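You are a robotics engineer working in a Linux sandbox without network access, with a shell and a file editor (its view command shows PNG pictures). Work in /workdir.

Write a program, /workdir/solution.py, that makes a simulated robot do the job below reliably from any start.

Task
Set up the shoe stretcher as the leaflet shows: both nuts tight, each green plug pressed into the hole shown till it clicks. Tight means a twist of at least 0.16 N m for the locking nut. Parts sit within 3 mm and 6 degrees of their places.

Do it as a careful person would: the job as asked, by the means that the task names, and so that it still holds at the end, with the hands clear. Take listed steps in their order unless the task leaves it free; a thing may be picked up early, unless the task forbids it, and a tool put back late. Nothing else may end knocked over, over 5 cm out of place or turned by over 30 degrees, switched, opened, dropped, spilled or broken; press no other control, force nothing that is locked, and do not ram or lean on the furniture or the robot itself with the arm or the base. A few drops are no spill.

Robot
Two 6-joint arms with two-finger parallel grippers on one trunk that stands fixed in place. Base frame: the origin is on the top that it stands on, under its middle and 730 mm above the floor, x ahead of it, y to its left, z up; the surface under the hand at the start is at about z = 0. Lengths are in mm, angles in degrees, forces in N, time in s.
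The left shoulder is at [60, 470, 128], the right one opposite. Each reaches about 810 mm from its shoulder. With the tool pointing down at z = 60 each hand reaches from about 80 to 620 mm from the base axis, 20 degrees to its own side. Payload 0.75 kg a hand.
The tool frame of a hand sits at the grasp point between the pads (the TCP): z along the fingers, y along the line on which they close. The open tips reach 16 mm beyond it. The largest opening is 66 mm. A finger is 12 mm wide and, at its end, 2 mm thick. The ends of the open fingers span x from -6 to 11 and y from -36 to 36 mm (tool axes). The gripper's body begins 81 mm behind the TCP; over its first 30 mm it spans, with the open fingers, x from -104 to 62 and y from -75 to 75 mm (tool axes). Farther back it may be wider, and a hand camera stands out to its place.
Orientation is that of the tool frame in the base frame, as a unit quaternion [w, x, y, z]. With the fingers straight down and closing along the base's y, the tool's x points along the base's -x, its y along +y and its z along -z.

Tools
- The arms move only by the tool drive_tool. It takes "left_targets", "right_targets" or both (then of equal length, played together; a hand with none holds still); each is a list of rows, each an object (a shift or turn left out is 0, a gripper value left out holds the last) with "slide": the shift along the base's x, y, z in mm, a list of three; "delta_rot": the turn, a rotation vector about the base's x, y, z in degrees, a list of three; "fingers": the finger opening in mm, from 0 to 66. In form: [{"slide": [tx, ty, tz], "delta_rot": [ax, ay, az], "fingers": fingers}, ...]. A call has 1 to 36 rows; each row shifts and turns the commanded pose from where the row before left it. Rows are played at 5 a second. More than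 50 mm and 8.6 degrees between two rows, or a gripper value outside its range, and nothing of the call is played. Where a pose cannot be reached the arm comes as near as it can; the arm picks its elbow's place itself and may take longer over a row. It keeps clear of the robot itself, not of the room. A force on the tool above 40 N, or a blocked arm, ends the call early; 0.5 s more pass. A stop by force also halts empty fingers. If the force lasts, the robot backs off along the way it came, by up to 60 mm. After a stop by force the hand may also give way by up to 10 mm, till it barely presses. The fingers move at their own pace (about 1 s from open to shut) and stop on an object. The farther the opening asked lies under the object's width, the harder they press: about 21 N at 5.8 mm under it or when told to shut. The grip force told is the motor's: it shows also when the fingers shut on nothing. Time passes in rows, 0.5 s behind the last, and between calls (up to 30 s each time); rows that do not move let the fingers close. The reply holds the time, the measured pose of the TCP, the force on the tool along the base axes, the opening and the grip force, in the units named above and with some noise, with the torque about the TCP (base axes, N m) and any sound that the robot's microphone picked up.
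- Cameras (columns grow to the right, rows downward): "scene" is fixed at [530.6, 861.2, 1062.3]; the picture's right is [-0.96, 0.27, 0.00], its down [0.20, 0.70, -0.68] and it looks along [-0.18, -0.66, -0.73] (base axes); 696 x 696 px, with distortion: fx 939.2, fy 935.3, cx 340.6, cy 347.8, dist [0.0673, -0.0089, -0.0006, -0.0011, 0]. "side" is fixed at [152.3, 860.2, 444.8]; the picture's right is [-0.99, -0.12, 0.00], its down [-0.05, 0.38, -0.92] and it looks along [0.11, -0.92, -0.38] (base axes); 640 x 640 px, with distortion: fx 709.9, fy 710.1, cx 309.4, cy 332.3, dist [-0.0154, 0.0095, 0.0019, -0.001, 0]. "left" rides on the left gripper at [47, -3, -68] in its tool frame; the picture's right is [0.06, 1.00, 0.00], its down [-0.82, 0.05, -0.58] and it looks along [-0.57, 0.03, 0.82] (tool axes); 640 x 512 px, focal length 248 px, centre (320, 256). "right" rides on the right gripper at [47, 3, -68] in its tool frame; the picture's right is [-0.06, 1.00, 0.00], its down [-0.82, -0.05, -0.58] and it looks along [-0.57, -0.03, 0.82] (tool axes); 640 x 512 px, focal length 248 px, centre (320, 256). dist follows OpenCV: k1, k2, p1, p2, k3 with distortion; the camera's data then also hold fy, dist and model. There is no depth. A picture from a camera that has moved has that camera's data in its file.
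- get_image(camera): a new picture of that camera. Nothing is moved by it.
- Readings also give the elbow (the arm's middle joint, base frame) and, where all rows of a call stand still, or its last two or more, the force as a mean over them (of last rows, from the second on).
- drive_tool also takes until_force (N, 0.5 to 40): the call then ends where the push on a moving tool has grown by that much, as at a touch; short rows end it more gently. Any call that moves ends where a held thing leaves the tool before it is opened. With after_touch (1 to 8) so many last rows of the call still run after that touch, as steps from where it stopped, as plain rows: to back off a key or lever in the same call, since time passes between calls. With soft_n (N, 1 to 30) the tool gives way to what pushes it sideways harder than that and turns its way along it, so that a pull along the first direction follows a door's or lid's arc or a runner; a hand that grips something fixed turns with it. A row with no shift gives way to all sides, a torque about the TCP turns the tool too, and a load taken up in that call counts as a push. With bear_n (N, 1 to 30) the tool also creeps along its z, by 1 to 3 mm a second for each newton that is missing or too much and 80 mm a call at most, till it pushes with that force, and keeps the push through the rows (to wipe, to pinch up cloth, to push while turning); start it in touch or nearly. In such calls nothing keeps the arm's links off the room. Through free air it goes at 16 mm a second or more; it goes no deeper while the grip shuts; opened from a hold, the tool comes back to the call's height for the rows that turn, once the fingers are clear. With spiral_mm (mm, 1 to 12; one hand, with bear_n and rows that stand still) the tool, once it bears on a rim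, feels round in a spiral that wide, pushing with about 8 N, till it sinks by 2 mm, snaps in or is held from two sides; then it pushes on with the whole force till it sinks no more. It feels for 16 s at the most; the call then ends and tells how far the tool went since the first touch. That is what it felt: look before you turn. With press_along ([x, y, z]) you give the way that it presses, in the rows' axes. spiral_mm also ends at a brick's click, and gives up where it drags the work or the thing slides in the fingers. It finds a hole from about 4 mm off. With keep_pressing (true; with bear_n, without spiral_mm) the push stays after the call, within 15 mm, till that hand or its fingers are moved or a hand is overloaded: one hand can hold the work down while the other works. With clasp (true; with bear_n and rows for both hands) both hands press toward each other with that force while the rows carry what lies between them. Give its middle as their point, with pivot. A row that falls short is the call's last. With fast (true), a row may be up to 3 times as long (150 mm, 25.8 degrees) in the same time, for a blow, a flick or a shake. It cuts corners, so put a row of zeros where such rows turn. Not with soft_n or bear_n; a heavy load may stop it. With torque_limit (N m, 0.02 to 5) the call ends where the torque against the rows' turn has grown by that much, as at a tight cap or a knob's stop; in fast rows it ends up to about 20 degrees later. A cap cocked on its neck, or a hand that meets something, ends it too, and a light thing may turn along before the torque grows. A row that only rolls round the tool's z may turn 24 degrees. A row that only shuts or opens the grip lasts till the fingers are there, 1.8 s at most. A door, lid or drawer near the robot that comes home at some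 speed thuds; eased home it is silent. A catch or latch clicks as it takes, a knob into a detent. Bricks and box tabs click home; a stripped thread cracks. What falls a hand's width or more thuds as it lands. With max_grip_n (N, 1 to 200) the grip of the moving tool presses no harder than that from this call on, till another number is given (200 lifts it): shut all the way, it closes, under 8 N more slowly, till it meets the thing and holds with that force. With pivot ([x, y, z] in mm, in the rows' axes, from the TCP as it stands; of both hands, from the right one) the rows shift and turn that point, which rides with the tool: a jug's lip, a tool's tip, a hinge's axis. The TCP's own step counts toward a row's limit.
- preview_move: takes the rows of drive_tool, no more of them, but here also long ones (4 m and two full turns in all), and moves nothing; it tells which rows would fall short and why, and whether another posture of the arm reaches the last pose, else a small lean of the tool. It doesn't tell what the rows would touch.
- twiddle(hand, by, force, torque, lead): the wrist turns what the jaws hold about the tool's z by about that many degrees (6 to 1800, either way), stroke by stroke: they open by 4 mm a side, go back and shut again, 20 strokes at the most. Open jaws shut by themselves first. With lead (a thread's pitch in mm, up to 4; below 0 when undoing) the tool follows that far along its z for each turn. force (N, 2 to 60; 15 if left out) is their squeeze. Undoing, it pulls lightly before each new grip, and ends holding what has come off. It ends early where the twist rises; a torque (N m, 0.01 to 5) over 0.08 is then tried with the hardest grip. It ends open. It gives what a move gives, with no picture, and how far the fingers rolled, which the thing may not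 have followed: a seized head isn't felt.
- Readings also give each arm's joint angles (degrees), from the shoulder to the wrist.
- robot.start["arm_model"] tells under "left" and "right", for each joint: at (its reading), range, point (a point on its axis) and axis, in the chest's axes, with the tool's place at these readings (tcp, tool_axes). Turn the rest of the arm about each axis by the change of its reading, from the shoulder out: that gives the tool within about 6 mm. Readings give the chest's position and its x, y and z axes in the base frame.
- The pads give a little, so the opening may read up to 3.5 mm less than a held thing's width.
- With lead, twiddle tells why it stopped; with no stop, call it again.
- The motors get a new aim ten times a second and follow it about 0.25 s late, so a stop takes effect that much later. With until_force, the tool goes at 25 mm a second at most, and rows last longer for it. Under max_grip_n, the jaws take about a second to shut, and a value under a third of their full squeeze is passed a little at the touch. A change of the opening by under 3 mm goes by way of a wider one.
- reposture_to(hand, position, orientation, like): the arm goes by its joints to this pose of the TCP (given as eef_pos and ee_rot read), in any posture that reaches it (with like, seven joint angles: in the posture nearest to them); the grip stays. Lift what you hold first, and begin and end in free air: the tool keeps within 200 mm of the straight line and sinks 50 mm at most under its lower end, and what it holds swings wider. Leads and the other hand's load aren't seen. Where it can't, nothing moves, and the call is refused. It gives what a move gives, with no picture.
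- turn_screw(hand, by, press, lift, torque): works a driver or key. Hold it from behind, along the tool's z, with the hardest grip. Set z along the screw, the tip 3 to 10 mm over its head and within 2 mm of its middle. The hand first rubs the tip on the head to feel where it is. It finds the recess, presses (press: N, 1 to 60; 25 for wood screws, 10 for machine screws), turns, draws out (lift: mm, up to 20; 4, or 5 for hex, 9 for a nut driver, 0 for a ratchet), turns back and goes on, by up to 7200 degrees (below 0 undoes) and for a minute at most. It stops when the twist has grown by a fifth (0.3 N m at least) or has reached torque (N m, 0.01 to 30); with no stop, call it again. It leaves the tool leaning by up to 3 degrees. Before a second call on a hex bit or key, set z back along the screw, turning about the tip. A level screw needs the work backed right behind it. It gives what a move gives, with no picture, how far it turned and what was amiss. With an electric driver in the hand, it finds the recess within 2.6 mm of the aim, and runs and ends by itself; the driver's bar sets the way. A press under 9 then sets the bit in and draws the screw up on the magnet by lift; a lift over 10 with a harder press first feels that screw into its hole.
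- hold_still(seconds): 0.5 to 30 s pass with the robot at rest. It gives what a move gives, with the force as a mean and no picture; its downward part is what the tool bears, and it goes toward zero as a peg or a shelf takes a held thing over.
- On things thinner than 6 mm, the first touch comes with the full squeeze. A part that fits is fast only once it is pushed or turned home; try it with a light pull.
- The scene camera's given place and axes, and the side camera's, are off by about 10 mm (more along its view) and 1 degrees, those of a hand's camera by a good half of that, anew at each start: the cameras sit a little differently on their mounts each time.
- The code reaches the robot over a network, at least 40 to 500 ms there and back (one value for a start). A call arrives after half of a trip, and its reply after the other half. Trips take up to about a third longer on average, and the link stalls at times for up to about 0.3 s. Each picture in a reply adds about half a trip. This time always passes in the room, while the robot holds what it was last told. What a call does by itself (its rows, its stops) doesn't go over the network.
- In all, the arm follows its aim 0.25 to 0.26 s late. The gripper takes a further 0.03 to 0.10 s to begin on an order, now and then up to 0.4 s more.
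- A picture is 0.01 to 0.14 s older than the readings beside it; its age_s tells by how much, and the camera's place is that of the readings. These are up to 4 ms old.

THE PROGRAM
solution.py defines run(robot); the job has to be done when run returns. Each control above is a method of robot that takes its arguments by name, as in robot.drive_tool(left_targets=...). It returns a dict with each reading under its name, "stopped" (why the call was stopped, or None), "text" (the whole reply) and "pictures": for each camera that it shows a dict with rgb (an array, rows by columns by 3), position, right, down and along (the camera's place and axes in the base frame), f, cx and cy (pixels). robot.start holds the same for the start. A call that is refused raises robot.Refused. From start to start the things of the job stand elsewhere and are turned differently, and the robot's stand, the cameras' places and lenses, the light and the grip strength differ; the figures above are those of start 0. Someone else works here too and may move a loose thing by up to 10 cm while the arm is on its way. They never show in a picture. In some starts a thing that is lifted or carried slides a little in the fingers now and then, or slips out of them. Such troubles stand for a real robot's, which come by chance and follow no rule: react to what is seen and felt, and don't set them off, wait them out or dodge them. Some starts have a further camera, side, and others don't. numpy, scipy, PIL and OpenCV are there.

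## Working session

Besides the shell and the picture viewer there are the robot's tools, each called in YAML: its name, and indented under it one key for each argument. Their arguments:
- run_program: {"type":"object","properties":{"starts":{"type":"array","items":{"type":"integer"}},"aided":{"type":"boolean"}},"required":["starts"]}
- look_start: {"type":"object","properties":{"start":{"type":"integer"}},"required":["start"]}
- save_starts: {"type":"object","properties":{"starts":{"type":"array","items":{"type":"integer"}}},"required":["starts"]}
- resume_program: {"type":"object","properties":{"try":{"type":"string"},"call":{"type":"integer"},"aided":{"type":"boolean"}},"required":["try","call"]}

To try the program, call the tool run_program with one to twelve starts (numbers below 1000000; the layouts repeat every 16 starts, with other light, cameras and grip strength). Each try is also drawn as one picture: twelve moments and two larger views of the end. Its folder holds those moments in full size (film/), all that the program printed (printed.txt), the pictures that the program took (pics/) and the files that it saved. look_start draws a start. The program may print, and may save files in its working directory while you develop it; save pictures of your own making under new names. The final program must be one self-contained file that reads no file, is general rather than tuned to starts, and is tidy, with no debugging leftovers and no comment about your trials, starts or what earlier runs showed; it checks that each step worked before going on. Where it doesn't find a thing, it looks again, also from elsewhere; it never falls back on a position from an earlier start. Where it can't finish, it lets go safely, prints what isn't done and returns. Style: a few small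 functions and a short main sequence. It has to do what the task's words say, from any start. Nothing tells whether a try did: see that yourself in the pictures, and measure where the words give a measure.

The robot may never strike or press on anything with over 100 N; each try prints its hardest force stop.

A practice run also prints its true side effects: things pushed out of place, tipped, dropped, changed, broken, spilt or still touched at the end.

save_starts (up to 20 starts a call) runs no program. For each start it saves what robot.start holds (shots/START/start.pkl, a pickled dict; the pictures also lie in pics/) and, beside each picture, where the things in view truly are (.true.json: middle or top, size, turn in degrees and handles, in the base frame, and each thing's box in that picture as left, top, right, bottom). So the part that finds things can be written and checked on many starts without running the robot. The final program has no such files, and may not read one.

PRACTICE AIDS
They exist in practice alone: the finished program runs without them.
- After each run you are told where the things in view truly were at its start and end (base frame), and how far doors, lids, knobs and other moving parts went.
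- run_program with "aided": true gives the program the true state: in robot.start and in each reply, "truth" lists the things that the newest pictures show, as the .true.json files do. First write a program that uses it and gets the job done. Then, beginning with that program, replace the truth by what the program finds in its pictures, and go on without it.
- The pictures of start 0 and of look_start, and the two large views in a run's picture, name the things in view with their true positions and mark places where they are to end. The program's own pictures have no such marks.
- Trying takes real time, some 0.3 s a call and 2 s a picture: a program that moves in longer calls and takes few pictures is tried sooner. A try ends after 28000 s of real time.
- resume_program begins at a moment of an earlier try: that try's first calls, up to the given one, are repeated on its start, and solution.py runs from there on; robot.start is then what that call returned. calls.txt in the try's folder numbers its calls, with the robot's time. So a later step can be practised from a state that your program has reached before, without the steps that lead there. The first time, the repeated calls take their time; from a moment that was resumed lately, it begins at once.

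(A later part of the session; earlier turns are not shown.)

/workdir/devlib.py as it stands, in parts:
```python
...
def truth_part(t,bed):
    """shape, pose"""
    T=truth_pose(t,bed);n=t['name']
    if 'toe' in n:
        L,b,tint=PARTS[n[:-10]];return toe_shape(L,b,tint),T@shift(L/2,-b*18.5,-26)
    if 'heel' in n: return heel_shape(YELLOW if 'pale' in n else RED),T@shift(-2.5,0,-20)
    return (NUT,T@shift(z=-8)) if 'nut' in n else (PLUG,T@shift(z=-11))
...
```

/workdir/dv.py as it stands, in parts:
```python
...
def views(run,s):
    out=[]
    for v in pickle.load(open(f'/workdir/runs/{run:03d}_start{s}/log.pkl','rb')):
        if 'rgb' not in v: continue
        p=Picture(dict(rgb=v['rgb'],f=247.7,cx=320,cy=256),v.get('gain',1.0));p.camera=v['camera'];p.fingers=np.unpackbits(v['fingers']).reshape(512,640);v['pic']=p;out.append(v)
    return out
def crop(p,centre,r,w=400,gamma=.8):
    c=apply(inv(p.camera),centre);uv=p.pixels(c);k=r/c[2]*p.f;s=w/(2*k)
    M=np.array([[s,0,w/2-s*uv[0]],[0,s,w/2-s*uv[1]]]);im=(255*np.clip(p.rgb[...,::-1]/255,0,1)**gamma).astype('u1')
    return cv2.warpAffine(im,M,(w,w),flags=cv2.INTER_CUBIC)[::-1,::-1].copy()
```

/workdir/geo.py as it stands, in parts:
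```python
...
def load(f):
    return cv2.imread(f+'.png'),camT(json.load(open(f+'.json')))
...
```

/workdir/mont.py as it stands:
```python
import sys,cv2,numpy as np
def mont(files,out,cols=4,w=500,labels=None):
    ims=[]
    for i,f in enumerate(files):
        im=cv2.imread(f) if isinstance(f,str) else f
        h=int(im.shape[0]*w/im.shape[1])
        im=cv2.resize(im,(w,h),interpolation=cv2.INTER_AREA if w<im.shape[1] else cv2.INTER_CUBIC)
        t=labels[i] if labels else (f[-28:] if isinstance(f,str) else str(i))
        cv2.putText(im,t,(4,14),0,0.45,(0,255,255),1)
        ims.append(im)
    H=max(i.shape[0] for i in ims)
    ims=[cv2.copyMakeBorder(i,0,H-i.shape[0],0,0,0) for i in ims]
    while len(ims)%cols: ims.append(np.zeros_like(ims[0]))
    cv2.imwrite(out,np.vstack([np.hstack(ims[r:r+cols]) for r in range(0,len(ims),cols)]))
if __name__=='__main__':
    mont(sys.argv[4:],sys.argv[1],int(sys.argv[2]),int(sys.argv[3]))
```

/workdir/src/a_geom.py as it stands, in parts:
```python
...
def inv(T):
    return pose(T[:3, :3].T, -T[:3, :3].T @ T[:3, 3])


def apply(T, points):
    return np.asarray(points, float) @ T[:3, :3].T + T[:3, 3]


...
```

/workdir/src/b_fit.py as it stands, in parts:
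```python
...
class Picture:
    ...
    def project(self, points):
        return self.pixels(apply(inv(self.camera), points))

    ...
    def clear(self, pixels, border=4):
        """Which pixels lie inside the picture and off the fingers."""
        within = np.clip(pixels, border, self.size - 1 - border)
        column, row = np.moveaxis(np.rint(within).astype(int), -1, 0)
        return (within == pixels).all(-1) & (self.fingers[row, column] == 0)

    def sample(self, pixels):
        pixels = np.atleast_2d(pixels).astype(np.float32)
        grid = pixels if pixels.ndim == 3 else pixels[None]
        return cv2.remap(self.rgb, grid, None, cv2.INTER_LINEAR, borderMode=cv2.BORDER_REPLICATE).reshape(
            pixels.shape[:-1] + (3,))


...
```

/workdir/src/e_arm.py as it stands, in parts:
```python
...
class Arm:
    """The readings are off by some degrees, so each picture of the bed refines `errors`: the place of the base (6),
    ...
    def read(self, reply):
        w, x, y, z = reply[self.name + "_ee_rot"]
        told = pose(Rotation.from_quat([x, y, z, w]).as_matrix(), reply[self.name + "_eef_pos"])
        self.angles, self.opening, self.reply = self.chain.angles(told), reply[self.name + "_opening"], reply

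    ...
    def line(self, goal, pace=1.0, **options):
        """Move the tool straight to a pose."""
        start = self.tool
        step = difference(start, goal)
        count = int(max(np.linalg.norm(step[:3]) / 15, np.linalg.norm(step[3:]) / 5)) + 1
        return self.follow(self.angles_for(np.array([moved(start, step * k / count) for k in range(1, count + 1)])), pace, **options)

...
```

run_program:
  starts: [16,17,19,21,22,23,27,28,30,31]
  aided: true

```text
start 16: the program ran to its end; ended at 209 s after 87 calls; force stops 0; side effects: none; picture: runs/015_start16/film.png
truly, at the start (base frame, mm): long pale toe block middle [380.0, 133.0, 38.0], turned -90.0 degrees; short pale toe block middle [390.0, 212.0, 38.0], turned -90.0 degrees; pale heel block middle [412.0, 300.0, 32.0], turned -90.0 degrees; long dark toe block middle [139.0, -234.0, 33.0], turned -82.0 degrees; short dark toe block middle [390.0, -322.0, 38.0], turned -90.0 degrees; dark heel block middle [412.0, -410.0, 32.0], turned -90.0 degrees; bunion plug middle [482.0, 210.0, 23.0], turned 95.0 degrees; bunion plug middle [165.0, 186.0, 11.0], turned 116.0 degrees; locking nut middle [180.0, 142.0, 8.0], turned -101.0 degrees; bunion plug middle [491.0, -334.0, 23.0], turned 74.0 degrees; bunion plug middle [415.0, -243.0, 23.0], turned 70.0 degrees; locking nut middle [516.0, -414.0, 14.0], turned 66.0 degrees; shoe stretcher bed middle [350.0, -55.0, 53.0], turned -90.0 degrees; cream work board middle [350.0, -55.0, 12.0], turned -90.0 degrees; shoe stretcher leaflet middle [628.0, -26.0, 133.0], turned -92.0 degrees
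truly, at the end (base frame, mm): long pale toe block middle [380.0, 133.0, 38.0], turned -90.0 degrees; short pale toe block middle [390.0, 212.0, 38.0], turned -90.0 degrees; pale heel block middle [412.0, 300.0, 32.0], turned -90.0 degrees; long dark toe block middle [139.0, -234.0, 33.0], turned -82.0 degrees; short dark toe block middle [390.0, -322.0, 38.0], turned -90.0 degrees; dark heel block middle [412.0, -410.0, 32.0], turned -90.0 degrees; bunion plug middle [482.0, 210.0, 23.0], turned 95.0 degrees; bunion plug middle [165.0, 186.0, 11.0], turned 116.0 degrees; locking nut middle [180.0, 142.0, 8.0], turned -101.0 degrees; bunion plug middle [491.0, -334.0, 23.0], turned 74.0 degrees; bunion plug middle [415.0, -243.0, 23.0], turned 70.0 degrees; locking nut middle [516.0, -414.0, 14.0], turned 66.0 degrees

start 17: the program ran to its end; ended at 201 s after 87 calls; force stops 0; side effects: none; picture: runs/015_start17/film.png
truly, at the start (base frame, mm): long pale toe block middle [380.0, 133.0, 38.0], turned -90.0 degrees; short pale toe block middle [390.0, 212.0, 38.0], turned -90.0 degrees; pale heel block middle [412.0, 300.0, 32.0], turned -90.0 degrees; long dark toe block middle [380.0, -243.0, 38.0], turned -90.0 degrees; short dark toe block middle [406.0, -321.0, 38.0], turned 88.0 degrees; dark heel block middle [412.0, -410.0, 32.0], turned -90.0 degrees; bunion plug middle [496.0, 262.0, 23.0], turned -49.0 degrees; bunion plug middle [524.0, 147.0, 12.0], turned -30.0 degrees; locking nut middle [259.0, 131.0, 20.0], turned 84.0 degrees; bunion plug middle [272.0, -235.0, 23.0], turned -123.0 degrees; bunion plug middle [130.0, -284.0, 10.0], turned -90.0 degrees; locking nut middle [279.0, -445.0, 20.0], turned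 -78.0 degrees; shoe stretcher bed middle [350.0, -55.0, 53.0], turned -90.0 degrees; cream work board middle [350.0, -55.0, 12.0], turned -90.0 degrees; shoe stretcher leaflet middle [630.0, -55.0, 133.0], turned -90.0 degrees
truly, at the end (base frame, mm): long pale toe block middle [380.0, 133.0, 38.0], turned -90.0 degrees; short pale toe block middle [390.0, 212.0, 38.0], turned -90.0 degrees; pale heel block middle [412.0, 300.0, 32.0], turned -90.0 degrees; long dark toe block middle [380.0, -243.0, 38.0], turned -90.0 degrees; short dark toe block middle [406.0, -321.0, 38.0], turned 88.0 degrees; dark heel block middle [412.0, -410.0, 32.0], turned -90.0 degrees; bunion plug middle [496.0, 262.0, 23.0], turned -49.0 degrees; bunion plug middle [529.0, 146.0, 11.0], turned -25.0 degrees; locking nut middle [259.0, 131.0, 20.0], turned 84.0 degrees; bunion plug middle [272.0, -235.0, 23.0], turned -123.0 degrees; bunion plug middle [130.0, -284.0, 10.0], turned -90.0 degrees; locking nut middle [279.0, -445.0, 20.0], turned -78.0 degrees

start 19: the program ran to its end; ended at 224 s after 86 calls; force stops 0; side effects: none; picture: runs/015_start19/film.png
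truly, at the start (base frame, mm): long pale toe block middle [381.0, 134.0, 38.0], turned -90.0 degrees; short pale toe block middle [153.0, 128.0, 33.0], turned -88.0 degrees; pale heel block middle [413.0, 301.0, 32.0], turned -90.0 degrees; long dark toe block middle [424.0, -247.0, 38.0], turned -114.0 degrees; short dark toe block middle [160.0, -310.0, 26.0], turned 176.0 degrees; dark heel block middle [414.0, -406.0, 32.0], turned -90.0 degrees; bunion plug middle [257.0, 155.0, 23.0], turned -118.0 degrees; bunion plug middle [503.0, 290.0, 23.0], turned 88.0 degrees; locking nut middle [311.0, 301.0, 20.0], turned -90.0 degrees; bunion plug middle [459.0, -542.0, 10.0], turned 11.0 degrees; bunion plug middle [376.0, -316.0, 23.0], turned -167.0 degrees; locking nut middle [297.0, -382.0, 20.0], turned -147.0 degrees; shoe stretcher bed middle [351.0, -54.0, 53.0], turned -90.0 degrees; cream work board middle [351.0, -54.0, 12.0], turned -90.0 degrees; shoe stretcher leaflet middle [619.0, -44.0, 133.0], turned -90.0 degrees
truly, at the end (base frame, mm): long pale toe block middle [381.0, 134.0, 38.0], turned -90.0 degrees; short pale toe block middle [153.0, 128.0, 33.0], turned -88.0 degrees; pale heel block middle [413.0, 301.0, 32.0], turned -90.0 degrees; long dark toe block middle [424.0, -247.0, 38.0], turned -114.0 degrees; short dark toe block middle [160.0, -310.0, 26.0], turned 176.0 degrees; dark heel block middle [414.0, -406.0, 32.0], turned -90.0 degrees; bunion plug middle [257.0, 155.0, 23.0], turned -118.0 degrees; bunion plug middle [503.0, 290.0, 23.0], turned 88.0 degrees; locking nut middle [311.0, 301.0, 20.0], turned -90.0 degrees; bunion plug middle [459.0, -542.0, 10.0], turned 11.0 degrees; bunion plug middle [376.0, -316.0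, 23.0], turned -167.0 degrees; locking nut middle [297.0, -382.0, 20.0], turned -147.0 degrees

start 21: the program ran to its end; ended at 188 s after 86 calls; force stops 0; side effects: none; picture: runs/015_start21/film.png
truly, at the start (base frame, mm): long pale toe block middle [380.0, 133.0, 38.0], turned -90.0 degrees; short pale toe block middle [390.0, 212.0, 38.0], turned -90.0 degrees; pale heel block middle [412.0, 300.0, 32.0], turned -90.0 degrees; long dark toe block middle [380.0, -243.0, 38.0], turned -90.0 degrees; short dark toe block middle [390.0, -322.0, 38.0], turned -90.0 degrees; dark heel block middle [412.0, -410.0, 32.0], turned -90.0 degrees; bunion plug middle [156.0, 190.0, 11.0], turned -156.0 degrees; bunion plug middle [474.0, 348.0, 27.0], turned 129.0 degrees; locking nut middle [226.0, 136.0, 20.0], turned -28.0 degrees; bunion plug middle [429.0, -527.0, 11.0], turned -52.0 degrees; bunion plug middle [152.0, -214.0, 11.0], turned 166.0 degrees; locking nut middle [184.0, -335.0, 12.0], turned -142.0 degrees; shoe stretcher bed middle [350.0, -55.0, 53.0], turned -90.0 degrees; cream work board middle [350.0, -55.0, 12.0], turned -90.0 degrees; shoe stretcher leaflet middle [634.0, -46.0, 133.0], turned -92.0 degrees
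truly, at the end (base frame, mm): long pale toe block middle [380.0, 133.0, 38.0], turned -90.0 degrees; short pale toe block middle [390.0, 212.0, 38.0], turned -90.0 degrees; pale heel block middle [412.0, 300.0, 32.0], turned -90.0 degrees; long dark toe block middle [380.0, -243.0, 38.0], turned -90.0 degrees; short dark toe block middle [390.0, -322.0, 38.0], turned -90.0 degrees; dark heel block middle [412.0, -410.0, 32.0], turned -90.0 degrees; bunion plug middle [156.0, 190.0, 11.0], turned -156.0 degrees; bunion plug middle [474.0, 348.0, 27.0], turned 129.0 degrees; locking nut middle [226.0, 136.0, 20.0], turned -28.0 degrees; bunion plug middle [429.0, -527.0, 11.0], turned -52.0 degrees; bunion plug middle [152.0, -214.0, 11.0], turned 166.0 degrees; locking nut middle [184.0, -335.0, 12.0], turned -142.0 degrees

start 22: the program ran to its end; ended at 190 s after 86 calls; force stops 0; side effects: none; picture: runs/015_start22/film.png
truly, at the start (base frame, mm): long pale toe block middle [380.0, 183.0, 38.0], turned -90.0 degrees; short pale toe block middle [390.0, 262.0, 38.0], turned -90.0 degrees; pale heel block middle [412.0, 350.0, 32.0], turned -90.0 degrees; long dark toe block middle [380.0, -193.0, 38.0], turned -90.0 degrees; short dark toe block middle [455.0, -277.0, 38.0], turned 97.0 degrees; dark heel block middle [412.0, -360.0, 32.0], turned -90.0 degrees; bunion plug middle [178.0, 32.0, 11.0], turned 83.0 degrees; bunion plug middle [164.0, 239.0, 11.0], turned 101.0 degrees; locking nut middle [163.0, 191.0, 8.0], turned 140.0 degrees; bunion plug middle [446.0, -442.0, 11.0], turned -114.0 degrees; bunion plug middle [240.0, -246.0, 26.0], turned 170.0 degrees; locking nut middle [488.0, -382.0, 20.0], turned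 -71.0 degrees; shoe stretcher bed middle [350.0, -5.0, 53.0], turned -90.0 degrees; cream work board middle [350.0, -5.0, 12.0], turned -90.0 degrees; shoe stretcher leaflet middle [633.0, -2.0, 133.0], turned -91.0 degrees
truly, at the end (base frame, mm): long pale toe block middle [380.0, 183.0, 38.0], turned -90.0 degrees; short pale toe block middle [390.0, 262.0, 38.0], turned -90.0 degrees; pale heel block middle [412.0, 350.0, 32.0], turned -90.0 degrees; long dark toe block middle [380.0, -193.0, 38.0], turned -90.0 degrees; short dark toe block middle [455.0, -277.0, 38.0], turned 97.0 degrees; dark heel block middle [412.0, -360.0, 32.0], turned -90.0 degrees; bunion plug middle [178.0, 32.0, 11.0], turned 83.0 degrees; bunion plug middle [164.0, 239.0, 11.0], turned 101.0 degrees; locking nut middle [163.0, 191.0, 8.0], turned 140.0 degrees; bunion plug middle [446.0, -442.0, 11.0], turned -114.0 degrees; bunion plug middle [240.0, -246.0, 26.0], turned 170.0 degrees; locking nut middle [488.0, -382.0, 20.0], turned -71.0 degrees

start 23: the program crashed; ended at 197 s after 84 calls; force stops 0; side effects: none; picture: runs/015_start23/film.png
truly, at the start (base frame, mm): long pale toe block middle [380.0, 133.0, 38.0], turned -90.0 degrees; short pale toe block middle [490.0, 209.0, 38.0], turned -112.0 degrees; pale heel block middle [412.0, 300.0, 32.0], turned -90.0 degrees; long dark toe block middle [380.0, -243.0, 38.0], turned -90.0 degrees; short dark toe block middle [390.0, -322.0, 38.0], turned -90.0 degrees; dark heel block middle [412.0, -410.0, 32.0], turned -90.0 degrees; bunion plug middle [152.0, 143.0, 11.0], turned -172.0 degrees; bunion plug middle [157.0, 91.0, 11.0], turned 8.0 degrees; locking nut middle [183.0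, 187.0, 10.0], turned 100.0 degrees; bunion plug middle [159.0, -146.0, 11.0], turned 52.0 degrees; bunion plug middle [152.0, -230.0, 11.0], turned -59.0 degrees; locking nut middle [149.0, -345.0, 8.0], turned 155.0 degrees; shoe stretcher bed middle [350.0, -55.0, 53.0], turned -90.0 degrees; cream work board middle [350.0, -55.0, 12.0], turned -90.0 degrees; shoe stretcher leaflet middle [630.0, -55.0, 133.0], turned -90.0 degrees
truly, at the end (base frame, mm): long pale toe block middle [380.0, 133.0, 38.0], turned -90.0 degrees; short pale toe block middle [490.0, 209.0, 38.0], turned -112.0 degrees; pale heel block middle [412.0, 300.0, 32.0], turned -90.0 degrees; long dark toe block middle [380.0, -243.0, 38.0], turned -90.0 degrees; short dark toe block middle [390.0, -322.0, 38.0], turned -90.0 degrees; dark heel block middle [412.0, -410.0, 32.0], turned -90.0 degrees; bunion plug middle [152.0, 143.0, 11.0], turned -172.0 degrees; bunion plug middle [157.0, 91.0, 11.0], turned 8.0 degrees; locking nut middle [183.0, 187.0, 10.0], turned 100.0 degrees; bunion plug middle [159.0, -146.0, 11.0], turned 52.0 degrees; bunion plug middle [152.0, -230.0, 11.0], turned -59.0 degrees; locking nut middle [149.0, -345.0, 8.0], turned 155.0 degrees; cream work board middle [350.0, -55.0, 12.0], turned -90.0 degrees; shoe stretcher bed middle [350.0, -55.0, 53.0], turned -90.0 degrees
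Traceback (most recent call last):
  File "solution.py", line 709, in run
    a.line(T);look(a,'close',name=t['name'],centre=c);LOG[-1]['truth']=robot.truth
    ~~~~~~^^^
  File "solution.py", line 573, in line
    return self.follow(self.angles_for(np.array([moved(start, step * k / count) for k in range(1, count + 1)])), pace, **options)
           ~~~~~~~~~~~^^^^^^^^^^^^^^^^^^^^^^^^^^^^^^^^^^^^^^^^^^^^^^^^^^^^^^^^^^^^^^^^^^^^^^^^^^^^^^^^^^^^^^^^^^^^^^^^^^^^^^^^^^^
  File "solution.py", line 563, in follow
    stopped = self.play(aims + aims[-1:] * int(length[-1] > 0.5), **options)
  File "solution.py", line 541, in play
    self.read(self.robot.drive_tool(**{self.name + "_targets": rows}, **options))
              ~~~~~~~~~~~~~~~~~~~~~^^^^^^^^^^^^^^^^^^^^^^^^^^^^^^^^^^^^^^^^^^^^^
  File "solution.py", line 674, in call
    m.n+=1;r=getattr(m.r,name)(**k)
             ~~~~~~~~~~~~~~~~~^^^^^
Refused: row 2 steps farther than a row can; nothing moved

start 27: the program ran to its end; ended at 200 s after 86 calls; force stops 0; side effects: none; picture: runs/015_start27/film.png
truly, at the start (base frame, mm): long pale toe block middle [380.0, 133.0, 38.0], turned -90.0 degrees; short pale toe block middle [154.0, -74.0, 26.0], turned -16.0 degrees; pale heel block middle [412.0, 300.0, 32.0], turned -90.0 degrees; long dark toe block middle [380.0, -243.0, 38.0], turned -90.0 degrees; short dark toe block middle [390.0, -322.0, 38.0], turned -90.0 degrees; dark heel block middle [412.0, -410.0, 32.0], turned -90.0 degrees; bunion plug middle [148.0, 116.0, 11.0], turned -89.0 degrees; bunion plug middle [258.0, 149.0, 23.0], turned 119.0 degrees; locking nut middle [155.0, 47.0, 8.0], turned -3.0 degrees; bunion plug middle [243.0, -423.0, 23.0], turned 21.0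 degrees; bunion plug middle [129.0, -289.0, 9.0], turned -128.0 degrees; locking nut middle [333.0, -376.0, 20.0], turned 92.0 degrees; shoe stretcher bed middle [350.0, -55.0, 53.0], turned -90.0 degrees; cream work board middle [350.0, -55.0, 12.0], turned -90.0 degrees; shoe stretcher leaflet middle [638.0, -47.0, 133.0], turned -91.0 degrees
truly, at the end (base frame, mm): long pale toe block middle [380.0, 133.0, 38.0], turned -90.0 degrees; short pale toe block middle [154.0, -74.0, 26.0], turned -16.0 degrees; pale heel block middle [412.0, 300.0, 32.0], turned -90.0 degrees; long dark toe block middle [380.0, -243.0, 38.0], turned -90.0 degrees; short dark toe block middle [390.0, -322.0, 38.0], turned -90.0 degrees; dark heel block middle [412.0, -410.0, 32.0], turned -90.0 degrees; bunion plug middle [148.0, 116.0, 11.0], turned -89.0 degrees; bunion plug middle [258.0, 149.0, 23.0], turned 119.0 degrees; locking nut middle [155.0, 47.0, 8.0], turned -3.0 degrees; bunion plug middle [334.0, -413.0, 21.0], turned 30.0 degrees; bunion plug middle [129.0, -289.0, 9.0], turned -128.0 degrees; locking nut middle [333.0, -376.0, 20.0], turned 92.0 degrees

start 28: the program ran to its end; ended at 203 s after 87 calls; force stops 0; side effects: none; picture: runs/015_start28/film.png
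truly, at the start (base frame, mm): long pale toe block middle [380.0, 133.0, 38.0], turned -90.0 degrees; short pale toe block middle [390.0, 212.0, 38.0], turned -90.0 degrees; pale heel block middle [412.0, 300.0, 32.0], turned -90.0 degrees; long dark toe block middle [380.0, -243.0, 38.0], turned -90.0 degrees; short dark toe block middle [501.0, -346.0, 38.0], turned 9.0 degrees; dark heel block middle [412.0, -410.0, 32.0], turned -90.0 degrees; bunion plug middle [245.0, 113.0, 23.0], turned 14.0 degrees; bunion plug middle [164.0, 176.0, 11.0], turned 95.0 degrees; locking nut middle [177.0, 129.0, 14.0], turned 87.0 degrees; bunion plug middle [427.0, -494.0, 11.0], turned -121.0 degrees; bunion plug middle [245.0, -392.0, 23.0], turned 56.0 degrees; locking nut middle [341.0, -443.0, 20.0], turned -118.0 degrees; shoe stretcher bed middle [350.0, -55.0, 53.0], turned -90.0 degrees; cream work board middle [350.0, -55.0, 12.0], turned -90.0 degrees; shoe stretcher leaflet middle [625.0, -49.0, 133.0], turned -90.0 degrees
truly, at the end (base frame, mm): long pale toe block middle [380.0, 133.0, 38.0], turned -90.0 degrees; short pale toe block middle [390.0, 212.0, 38.0], turned -90.0 degrees; pale heel block middle [412.0, 300.0, 32.0], turned -90.0 degrees; long dark toe block middle [380.0, -243.0, 38.0], turned -90.0 degrees; short dark toe block middle [501.0, -346.0, 38.0], turned 9.0 degrees; dark heel block middle [412.0, -410.0, 32.0], turned -90.0 degrees; bunion plug middle [245.0, 113.0, 23.0], turned 14.0 degrees; bunion plug middle [164.0, 176.0, 11.0], turned 95.0 degrees; locking nut middle [177.0, 129.0, 14.0], turned 87.0 degrees; bunion plug middle [427.0, -494.0, 11.0], turned -121.0 degrees; bunion plug middle [245.0, -392.0, 23.0], turned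 56.0 degrees; locking nut middle [341.0, -443.0, 20.0], turned -118.0 degrees

start 30: the program ran to its end; ended at 207 s after 86 calls; force stops 0; side effects: none; picture: runs/015_start30/film.png
truly, at the start (base frame, mm): long pale toe block middle [136.0, -4.0, 26.0], turned -144.0 degrees; short pale toe block middle [390.0, 212.0, 38.0], turned -90.0 degrees; pale heel block middle [412.0, 300.0, 32.0], turned -90.0 degrees; long dark toe block middle [380.0, -243.0, 38.0], turned -90.0 degrees; short dark toe block middle [390.0, -322.0, 38.0], turned -90.0 degrees; dark heel block middle [412.0, -410.0, 32.0], turned -90.0 degrees; bunion plug middle [496.0, 225.0, 23.0], turned 149.0 degrees; bunion plug middle [152.0, -106.0, 11.0], turned -122.0 degrees; locking nut middle [154.0, 107.0, 8.0], turned 132.0 degrees; bunion plug middle [278.0, -418.0, 23.0], turned 1.0 degrees; bunion plug middle [230.0, -412.0, 23.0], turned 35.0 degrees; locking nut middle [260.0, -253.0, 20.0], turned 114.0 degrees; shoe stretcher bed middle [350.0, -55.0, 53.0], turned -90.0 degrees; cream work board middle [350.0, -55.0, 12.0], turned -90.0 degrees; shoe stretcher leaflet middle [633.0, -85.0, 133.0], turned -90.0 degrees
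truly, at the end (base frame, mm): long pale toe block middle [136.0, -4.0, 26.0], turned -144.0 degrees; short pale toe block middle [390.0, 212.0, 38.0], turned -90.0 degrees; pale heel block middle [412.0, 300.0, 32.0], turned -90.0 degrees; long dark toe block middle [380.0, -243.0, 38.0], turned -90.0 degrees; short dark toe block middle [390.0, -322.0, 38.0], turned -90.0 degrees; dark heel block middle [412.0, -410.0, 32.0], turned -90.0 degrees; bunion plug middle [496.0, 225.0, 23.0], turned 149.0 degrees; bunion plug middle [152.0, -106.0, 11.0], turned -122.0 degrees; locking nut middle [154.0, 107.0, 8.0], turned 132.0 degrees; bunion plug middle [278.0, -418.0, 23.0], turned 1.0 degrees; bunion plug middle [230.0, -412.0, 23.0], turned 35.0 degrees; locking nut middle [260.0, -253.0, 20.0], turned 114.0 degrees

start 31: the program ran to its end; ended at 194 s after 87 calls; force stops 0; side effects: none; picture: runs/015_start31/film.png
truly, at the start (base frame, mm): long pale toe block middle [380.0, 183.0, 38.0], turned -90.0 degrees; short pale toe block middle [390.0, 262.0, 38.0], turned -90.0 degrees; pale heel block middle [412.0, 350.0, 32.0], turned -90.0 degrees; long dark toe block middle [380.0, -193.0, 38.0], turned -90.0 degrees; short dark toe block middle [175.0, -336.0, 33.0], turned -157.0 degrees; dark heel block middle [412.0, -360.0, 32.0], turned -90.0 degrees; bunion plug middle [181.0, 225.0, 11.0], turned 21.0 degrees; bunion plug middle [451.0, 456.0, 11.0], turned -121.0 degrees; locking nut middle [245.0, 165.0, 20.0], turned -103.0 degrees; bunion plug middle [184.0, -27.0, 11.0], turned 100.0 degrees; bunion plug middle [272.0, -234.0, 23.0], turned 0.0 degrees; locking nut middle [454.0, -446.0, 8.0], turned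 66.0 degrees; shoe stretcher bed middle [350.0, -5.0, 53.0], turned -90.0 degrees; cream work board middle [350.0, -5.0, 12.0], turned -90.0 degrees; shoe stretcher leaflet middle [633.0, -13.0, 133.0], turned -91.0 degrees
truly, at the end (base frame, mm): long pale toe block middle [380.0, 183.0, 38.0], turned -90.0 degrees; short pale toe block middle [390.0, 262.0, 38.0], turned -90.0 degrees; pale heel block middle [412.0, 350.0, 32.0], turned -90.0 degrees; long dark toe block middle [380.0, -193.0, 38.0], turned -90.0 degrees; short dark toe block middle [175.0, -336.0, 33.0], turned -157.0 degrees; dark heel block middle [412.0, -360.0, 32.0], turned -90.0 degrees; bunion plug middle [181.0, 225.0, 11.0], turned 21.0 degrees; bunion plug middle [451.0, 456.0, 11.0], turned -121.0 degrees; locking nut middle [245.0, 165.0, 20.0], turned -103.0 degrees; bunion plug middle [184.0, -27.0, 11.0], turned 100.0 degrees; bunion plug middle [272.0, -234.0, 23.0], turned 0.0 degrees; locking nut middle [454.0, -446.0, 8.0], turned 66.0 degrees
```

```bash
cd /workdir; for d in runs/015_*; do echo $d; grep -E "mount|^   \[" $d/log.txt | cut -c1-150; awk '/ sup /{s=$4; if(s<0.55) printf "%s:%s/%s ", $2,$4,$6}' $d/log.txt; echo; done
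```

```text
runs/015_start16
left mount 1.04 bed True [ -5. -10.   0.   0.   0.   0.] [0.83 0.81 0.82] cpu 0.2
right mount 1.04 bed True [-5.  0.  0.  0.  0.  0.] [0.91 0.85 0.87] cpu 0.2

runs/015_start17
left mount 1.04 bed True [ -5. -15.   0.   0.   0.   0.] [1.05 1.02 1.  ] cpu 0.2
right mount 1.02 bed True [-5. 25.  0.  0.  0.  0.] [1.06 1.06 1.09] cpu 0.2

runs/015_start19
left mount 1.02 bed True [ 1. -4.  0.  0.  0.  0.] [0.85 0.87 0.89] cpu 0.2
right mount 1.03 bed True [-9. 11.  0.  0.  0.  0.] [0.84 0.9  0.95] cpu 0.2
close:0.09/67 
runs/015_start21
left mount 1.04 bed True [25.  0.  0.  0.  0.  0.] [1.12 1.14 1.17] cpu 0.2
right mount 1.01 bed True [-5. 10.  0.  0.  0.  0.] [0.89 0.9  0.92] cpu 0.2

runs/015_start22
left mount 1.04 bed True [20. 10.  0.  0.  0.  0.] [0.86 0.84 0.83] cpu 0.2
right mount 0.96 bed True [ 25. -15.   0.   0.   0.   0.] [0.81 0.84 0.83] cpu 0.2

runs/015_start23
left mount 1.05 bed True [30. 25.  0.  0.  0.  0.] [0.95 0.98 1.01] cpu 0.9
right mount 1.03 bed True [20. -5.  0.  0.  0.  0.] [0.99 1.03 1.08] cpu 0.2
survey:0.21/361 
runs/015_start27
left mount 1.04 bed True [ -5. -10.   0.   0.   0.   0.] [0.98 1.04 1.06] cpu 0.2
right mount 1.03 bed True [-10.  -5.   0.   0.   0.   0.] [0.88 0.9  0.87] cpu 0.2

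runs/015_start28
left mount 1.03 bed True [15. 15.  0.  0.  0.  0.] [1.04 1.05 1.08] cpu 0.2
right mount 1.00 bed True [10.  0.  0.  0.  0.  0.] [1.01 0.98 1.01] cpu 0.2

runs/015_start30
left mount 1.04 bed True [ 5. 10.  0.  0.  0.  0.] [0.86 0.89 0.9 ] cpu 0.2
right mount 1.02 bed True [20. -5.  0.  0.  0.  0.] [0.79 0.79 0.78] cpu 0.2

runs/015_start31
left mount 1.03 bed True [ 0. 10.  0.  0.  0.  0.] [0.93 0.95 0.98] cpu 0.2
right mount 1.01 bed True [-10.  20.   0.   0.   0.   0.] [1.02 1.03 1.08] cpu 0.2
close:0.03/88 
```

```bash
cd /workdir
cat > t21.py <<'E'
from dv import *
exec(open('devlib.py').read())
import collections
S=collections.defaultdict(list)
for s in (16,17,19,21,22,23,27,28,30,31):
    last=pickle.load(open(f'runs/015_start{s}/log.pkl','rb'))[-1];bed=last['bed']
    for v in views(15,s):
        if v['tag']!='survey': continue
        p=v['pic']
        def add(k,P):
            u=p.project(P);u=u[p.clear(u)]
            if len(u): c=p.sample(u);S[k].append(np.c_[np.log((c[:,0]+5)/(c[:,1]+5)),np.log((c[:,1]+5)/(c[:,2]+5)),c[:,1]])
        for t in v['truth']:
            n=t['name']
            if not any(k in n for k in('block','nut','plug')) or t['tilt']: continue
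            sh,T=truth_part(t,bed);P=sh[0].points;c=P.mean(0);k=n.split()[-3] if 'block' in n else n
            add(k,apply(T,c+(P-c)*.6))
        g=np.random.rand(60,2)
        add('board',np.c_[g[:,0]*20-148,(g[:,1]-.5)*780,np.full(60,12)]);add('mat',np.c_[-240+g[:,0]*40,(g[:,1]-.5)*500,np.zeros(60)]);add('table',np.c_[g[:,0]*200-100,(470+g[:,1]*50)*(1 if v['hand']=='left' else -1),np.zeros(60)])
        add('rack',np.c_[-122+g[:,0]*6,(225+g[:,1]*90)*(1 if v['hand']=='left' else -1),np.full(60,22)])
for k,A in S.items():
    A=np.vstack(A);print('%-12s'%k,*[np.percentile(A[:,i],[3,20,50,80,97]).round(2 if i<2 else 0) for i in range(3)])
ims=[]
for s in (30,):
    for v in views(15,s):
        if v['tag']=='survey' and v['hand']=='left': ims.append(np.clip(v['pic'].rgb,0,255).astype('u1')[::-1,::-1,::-1].copy())
mont(ims,'tmp/m.png',2,640)
E
python3 t21.py
```

```text
pale         [0.07 0.15 0.17 0.19 0.27] [0.24 0.29 0.32 0.38 0.51] [ 50. 138. 167. 189. 214.]
bunion plug  [-1.13 -1.05 -0.96 -0.82 -0.58] [0.52 0.67 0.78 0.82 0.86] [115. 145. 167. 190. 219.]
locking nut  [0.   0.03 0.06 0.16 0.24] [0.01 0.03 0.1  0.39 0.75] [ 37.  50.  68.  92. 145.]
board        [-0.22 -0.09  0.05  0.06  0.07] [-0.25 -0.13  0.1   0.12  0.14] [ 78. 106. 161. 190. 219.]
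mat          [-0.03 -0.01 -0.    0.01  0.2 ] [-0.03 -0.    0.02  0.03  0.36] [ 82.  94. 104. 117. 157.]
table        [0.18 0.2  0.22 0.24 0.26] [0.27 0.33 0.36 0.38 0.41] [ 94. 107. 121. 137. 158.]
rack         [0.06 0.13 0.16 0.18 0.2 ] [0.23 0.28 0.33 0.38 0.42] [124. 141. 166. 192. 217.]
dark         [0.32 0.42 0.48 0.53 0.61] [0.16 0.24 0.31 0.37 0.46] [ 27.  58.  76.  95. 119.]
```

View /workdir/tmp/m.png

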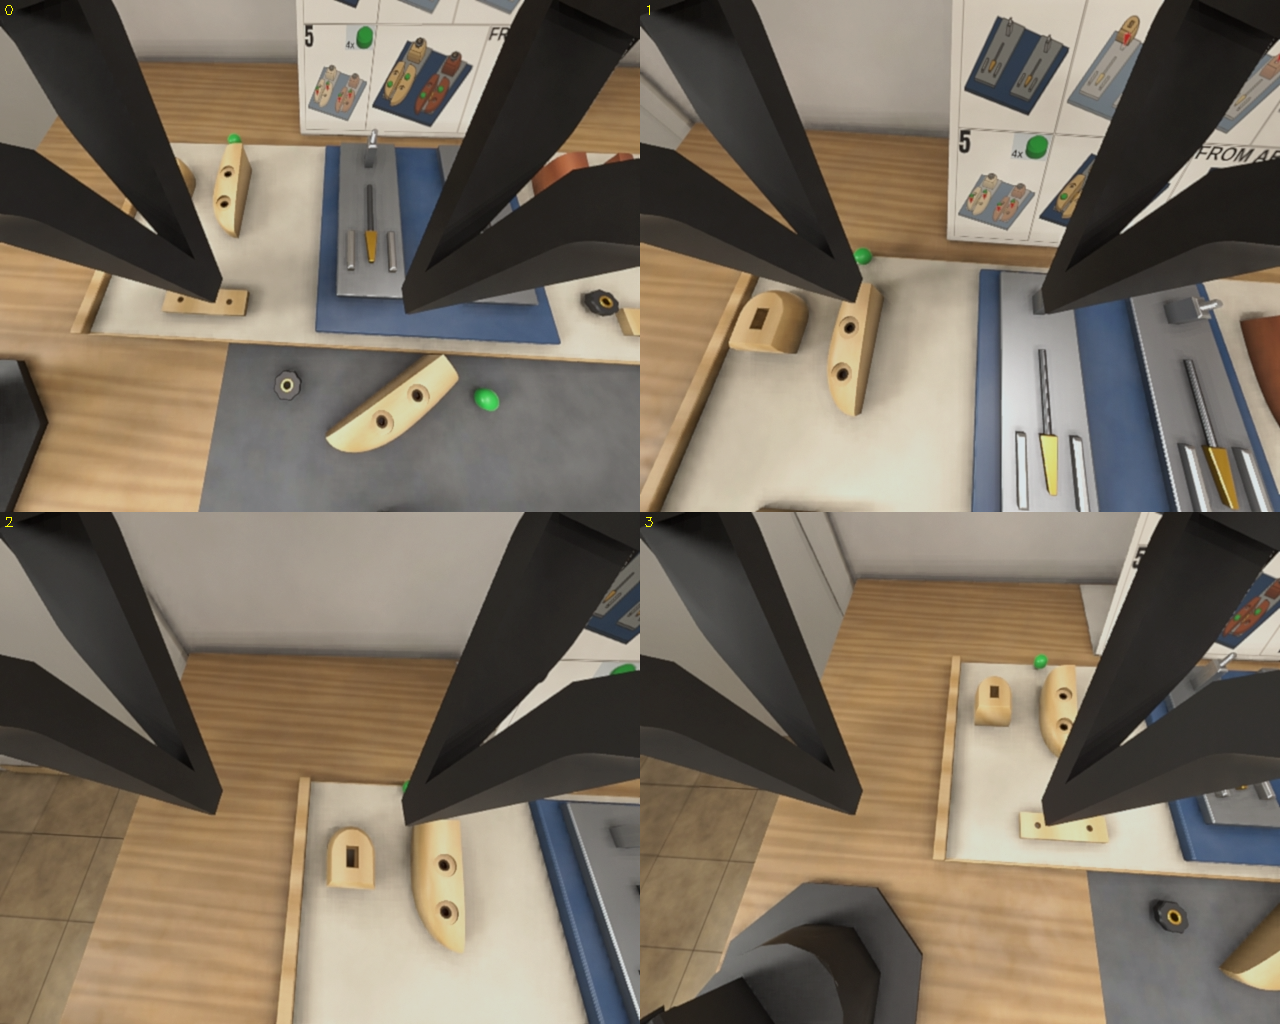

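```bash
cd /workdir
cat > t22.py <<'E'
from dv import *
ims=[];lab=[]
for s in (16,17,19,21,22,23,27,30):
    for v in views(15,s):
        if v['tag']!='close': continue
        bed=pickle.load(open(f'runs/015_start{s}/log.pkl','rb'))[-1]['bed']
        c=[t for t in v['truth'] if t['name']==v['name'] and np.linalg.norm(apply(inv(bed),t['centre'])-v['centre'])<15]
        if c and (c[0]['tilt'] or c[0]['centre'][2]==26):
            ims.append(crop(v['pic'],apply(inv(bed),c[0]['centre']),24,170));lab.append('%d t%d'%(s,c[0]['tilt']))
mont(ims,'tmp/m.png',9,170,lab)
E
python3 t22.py
```

```text
(no output)
```

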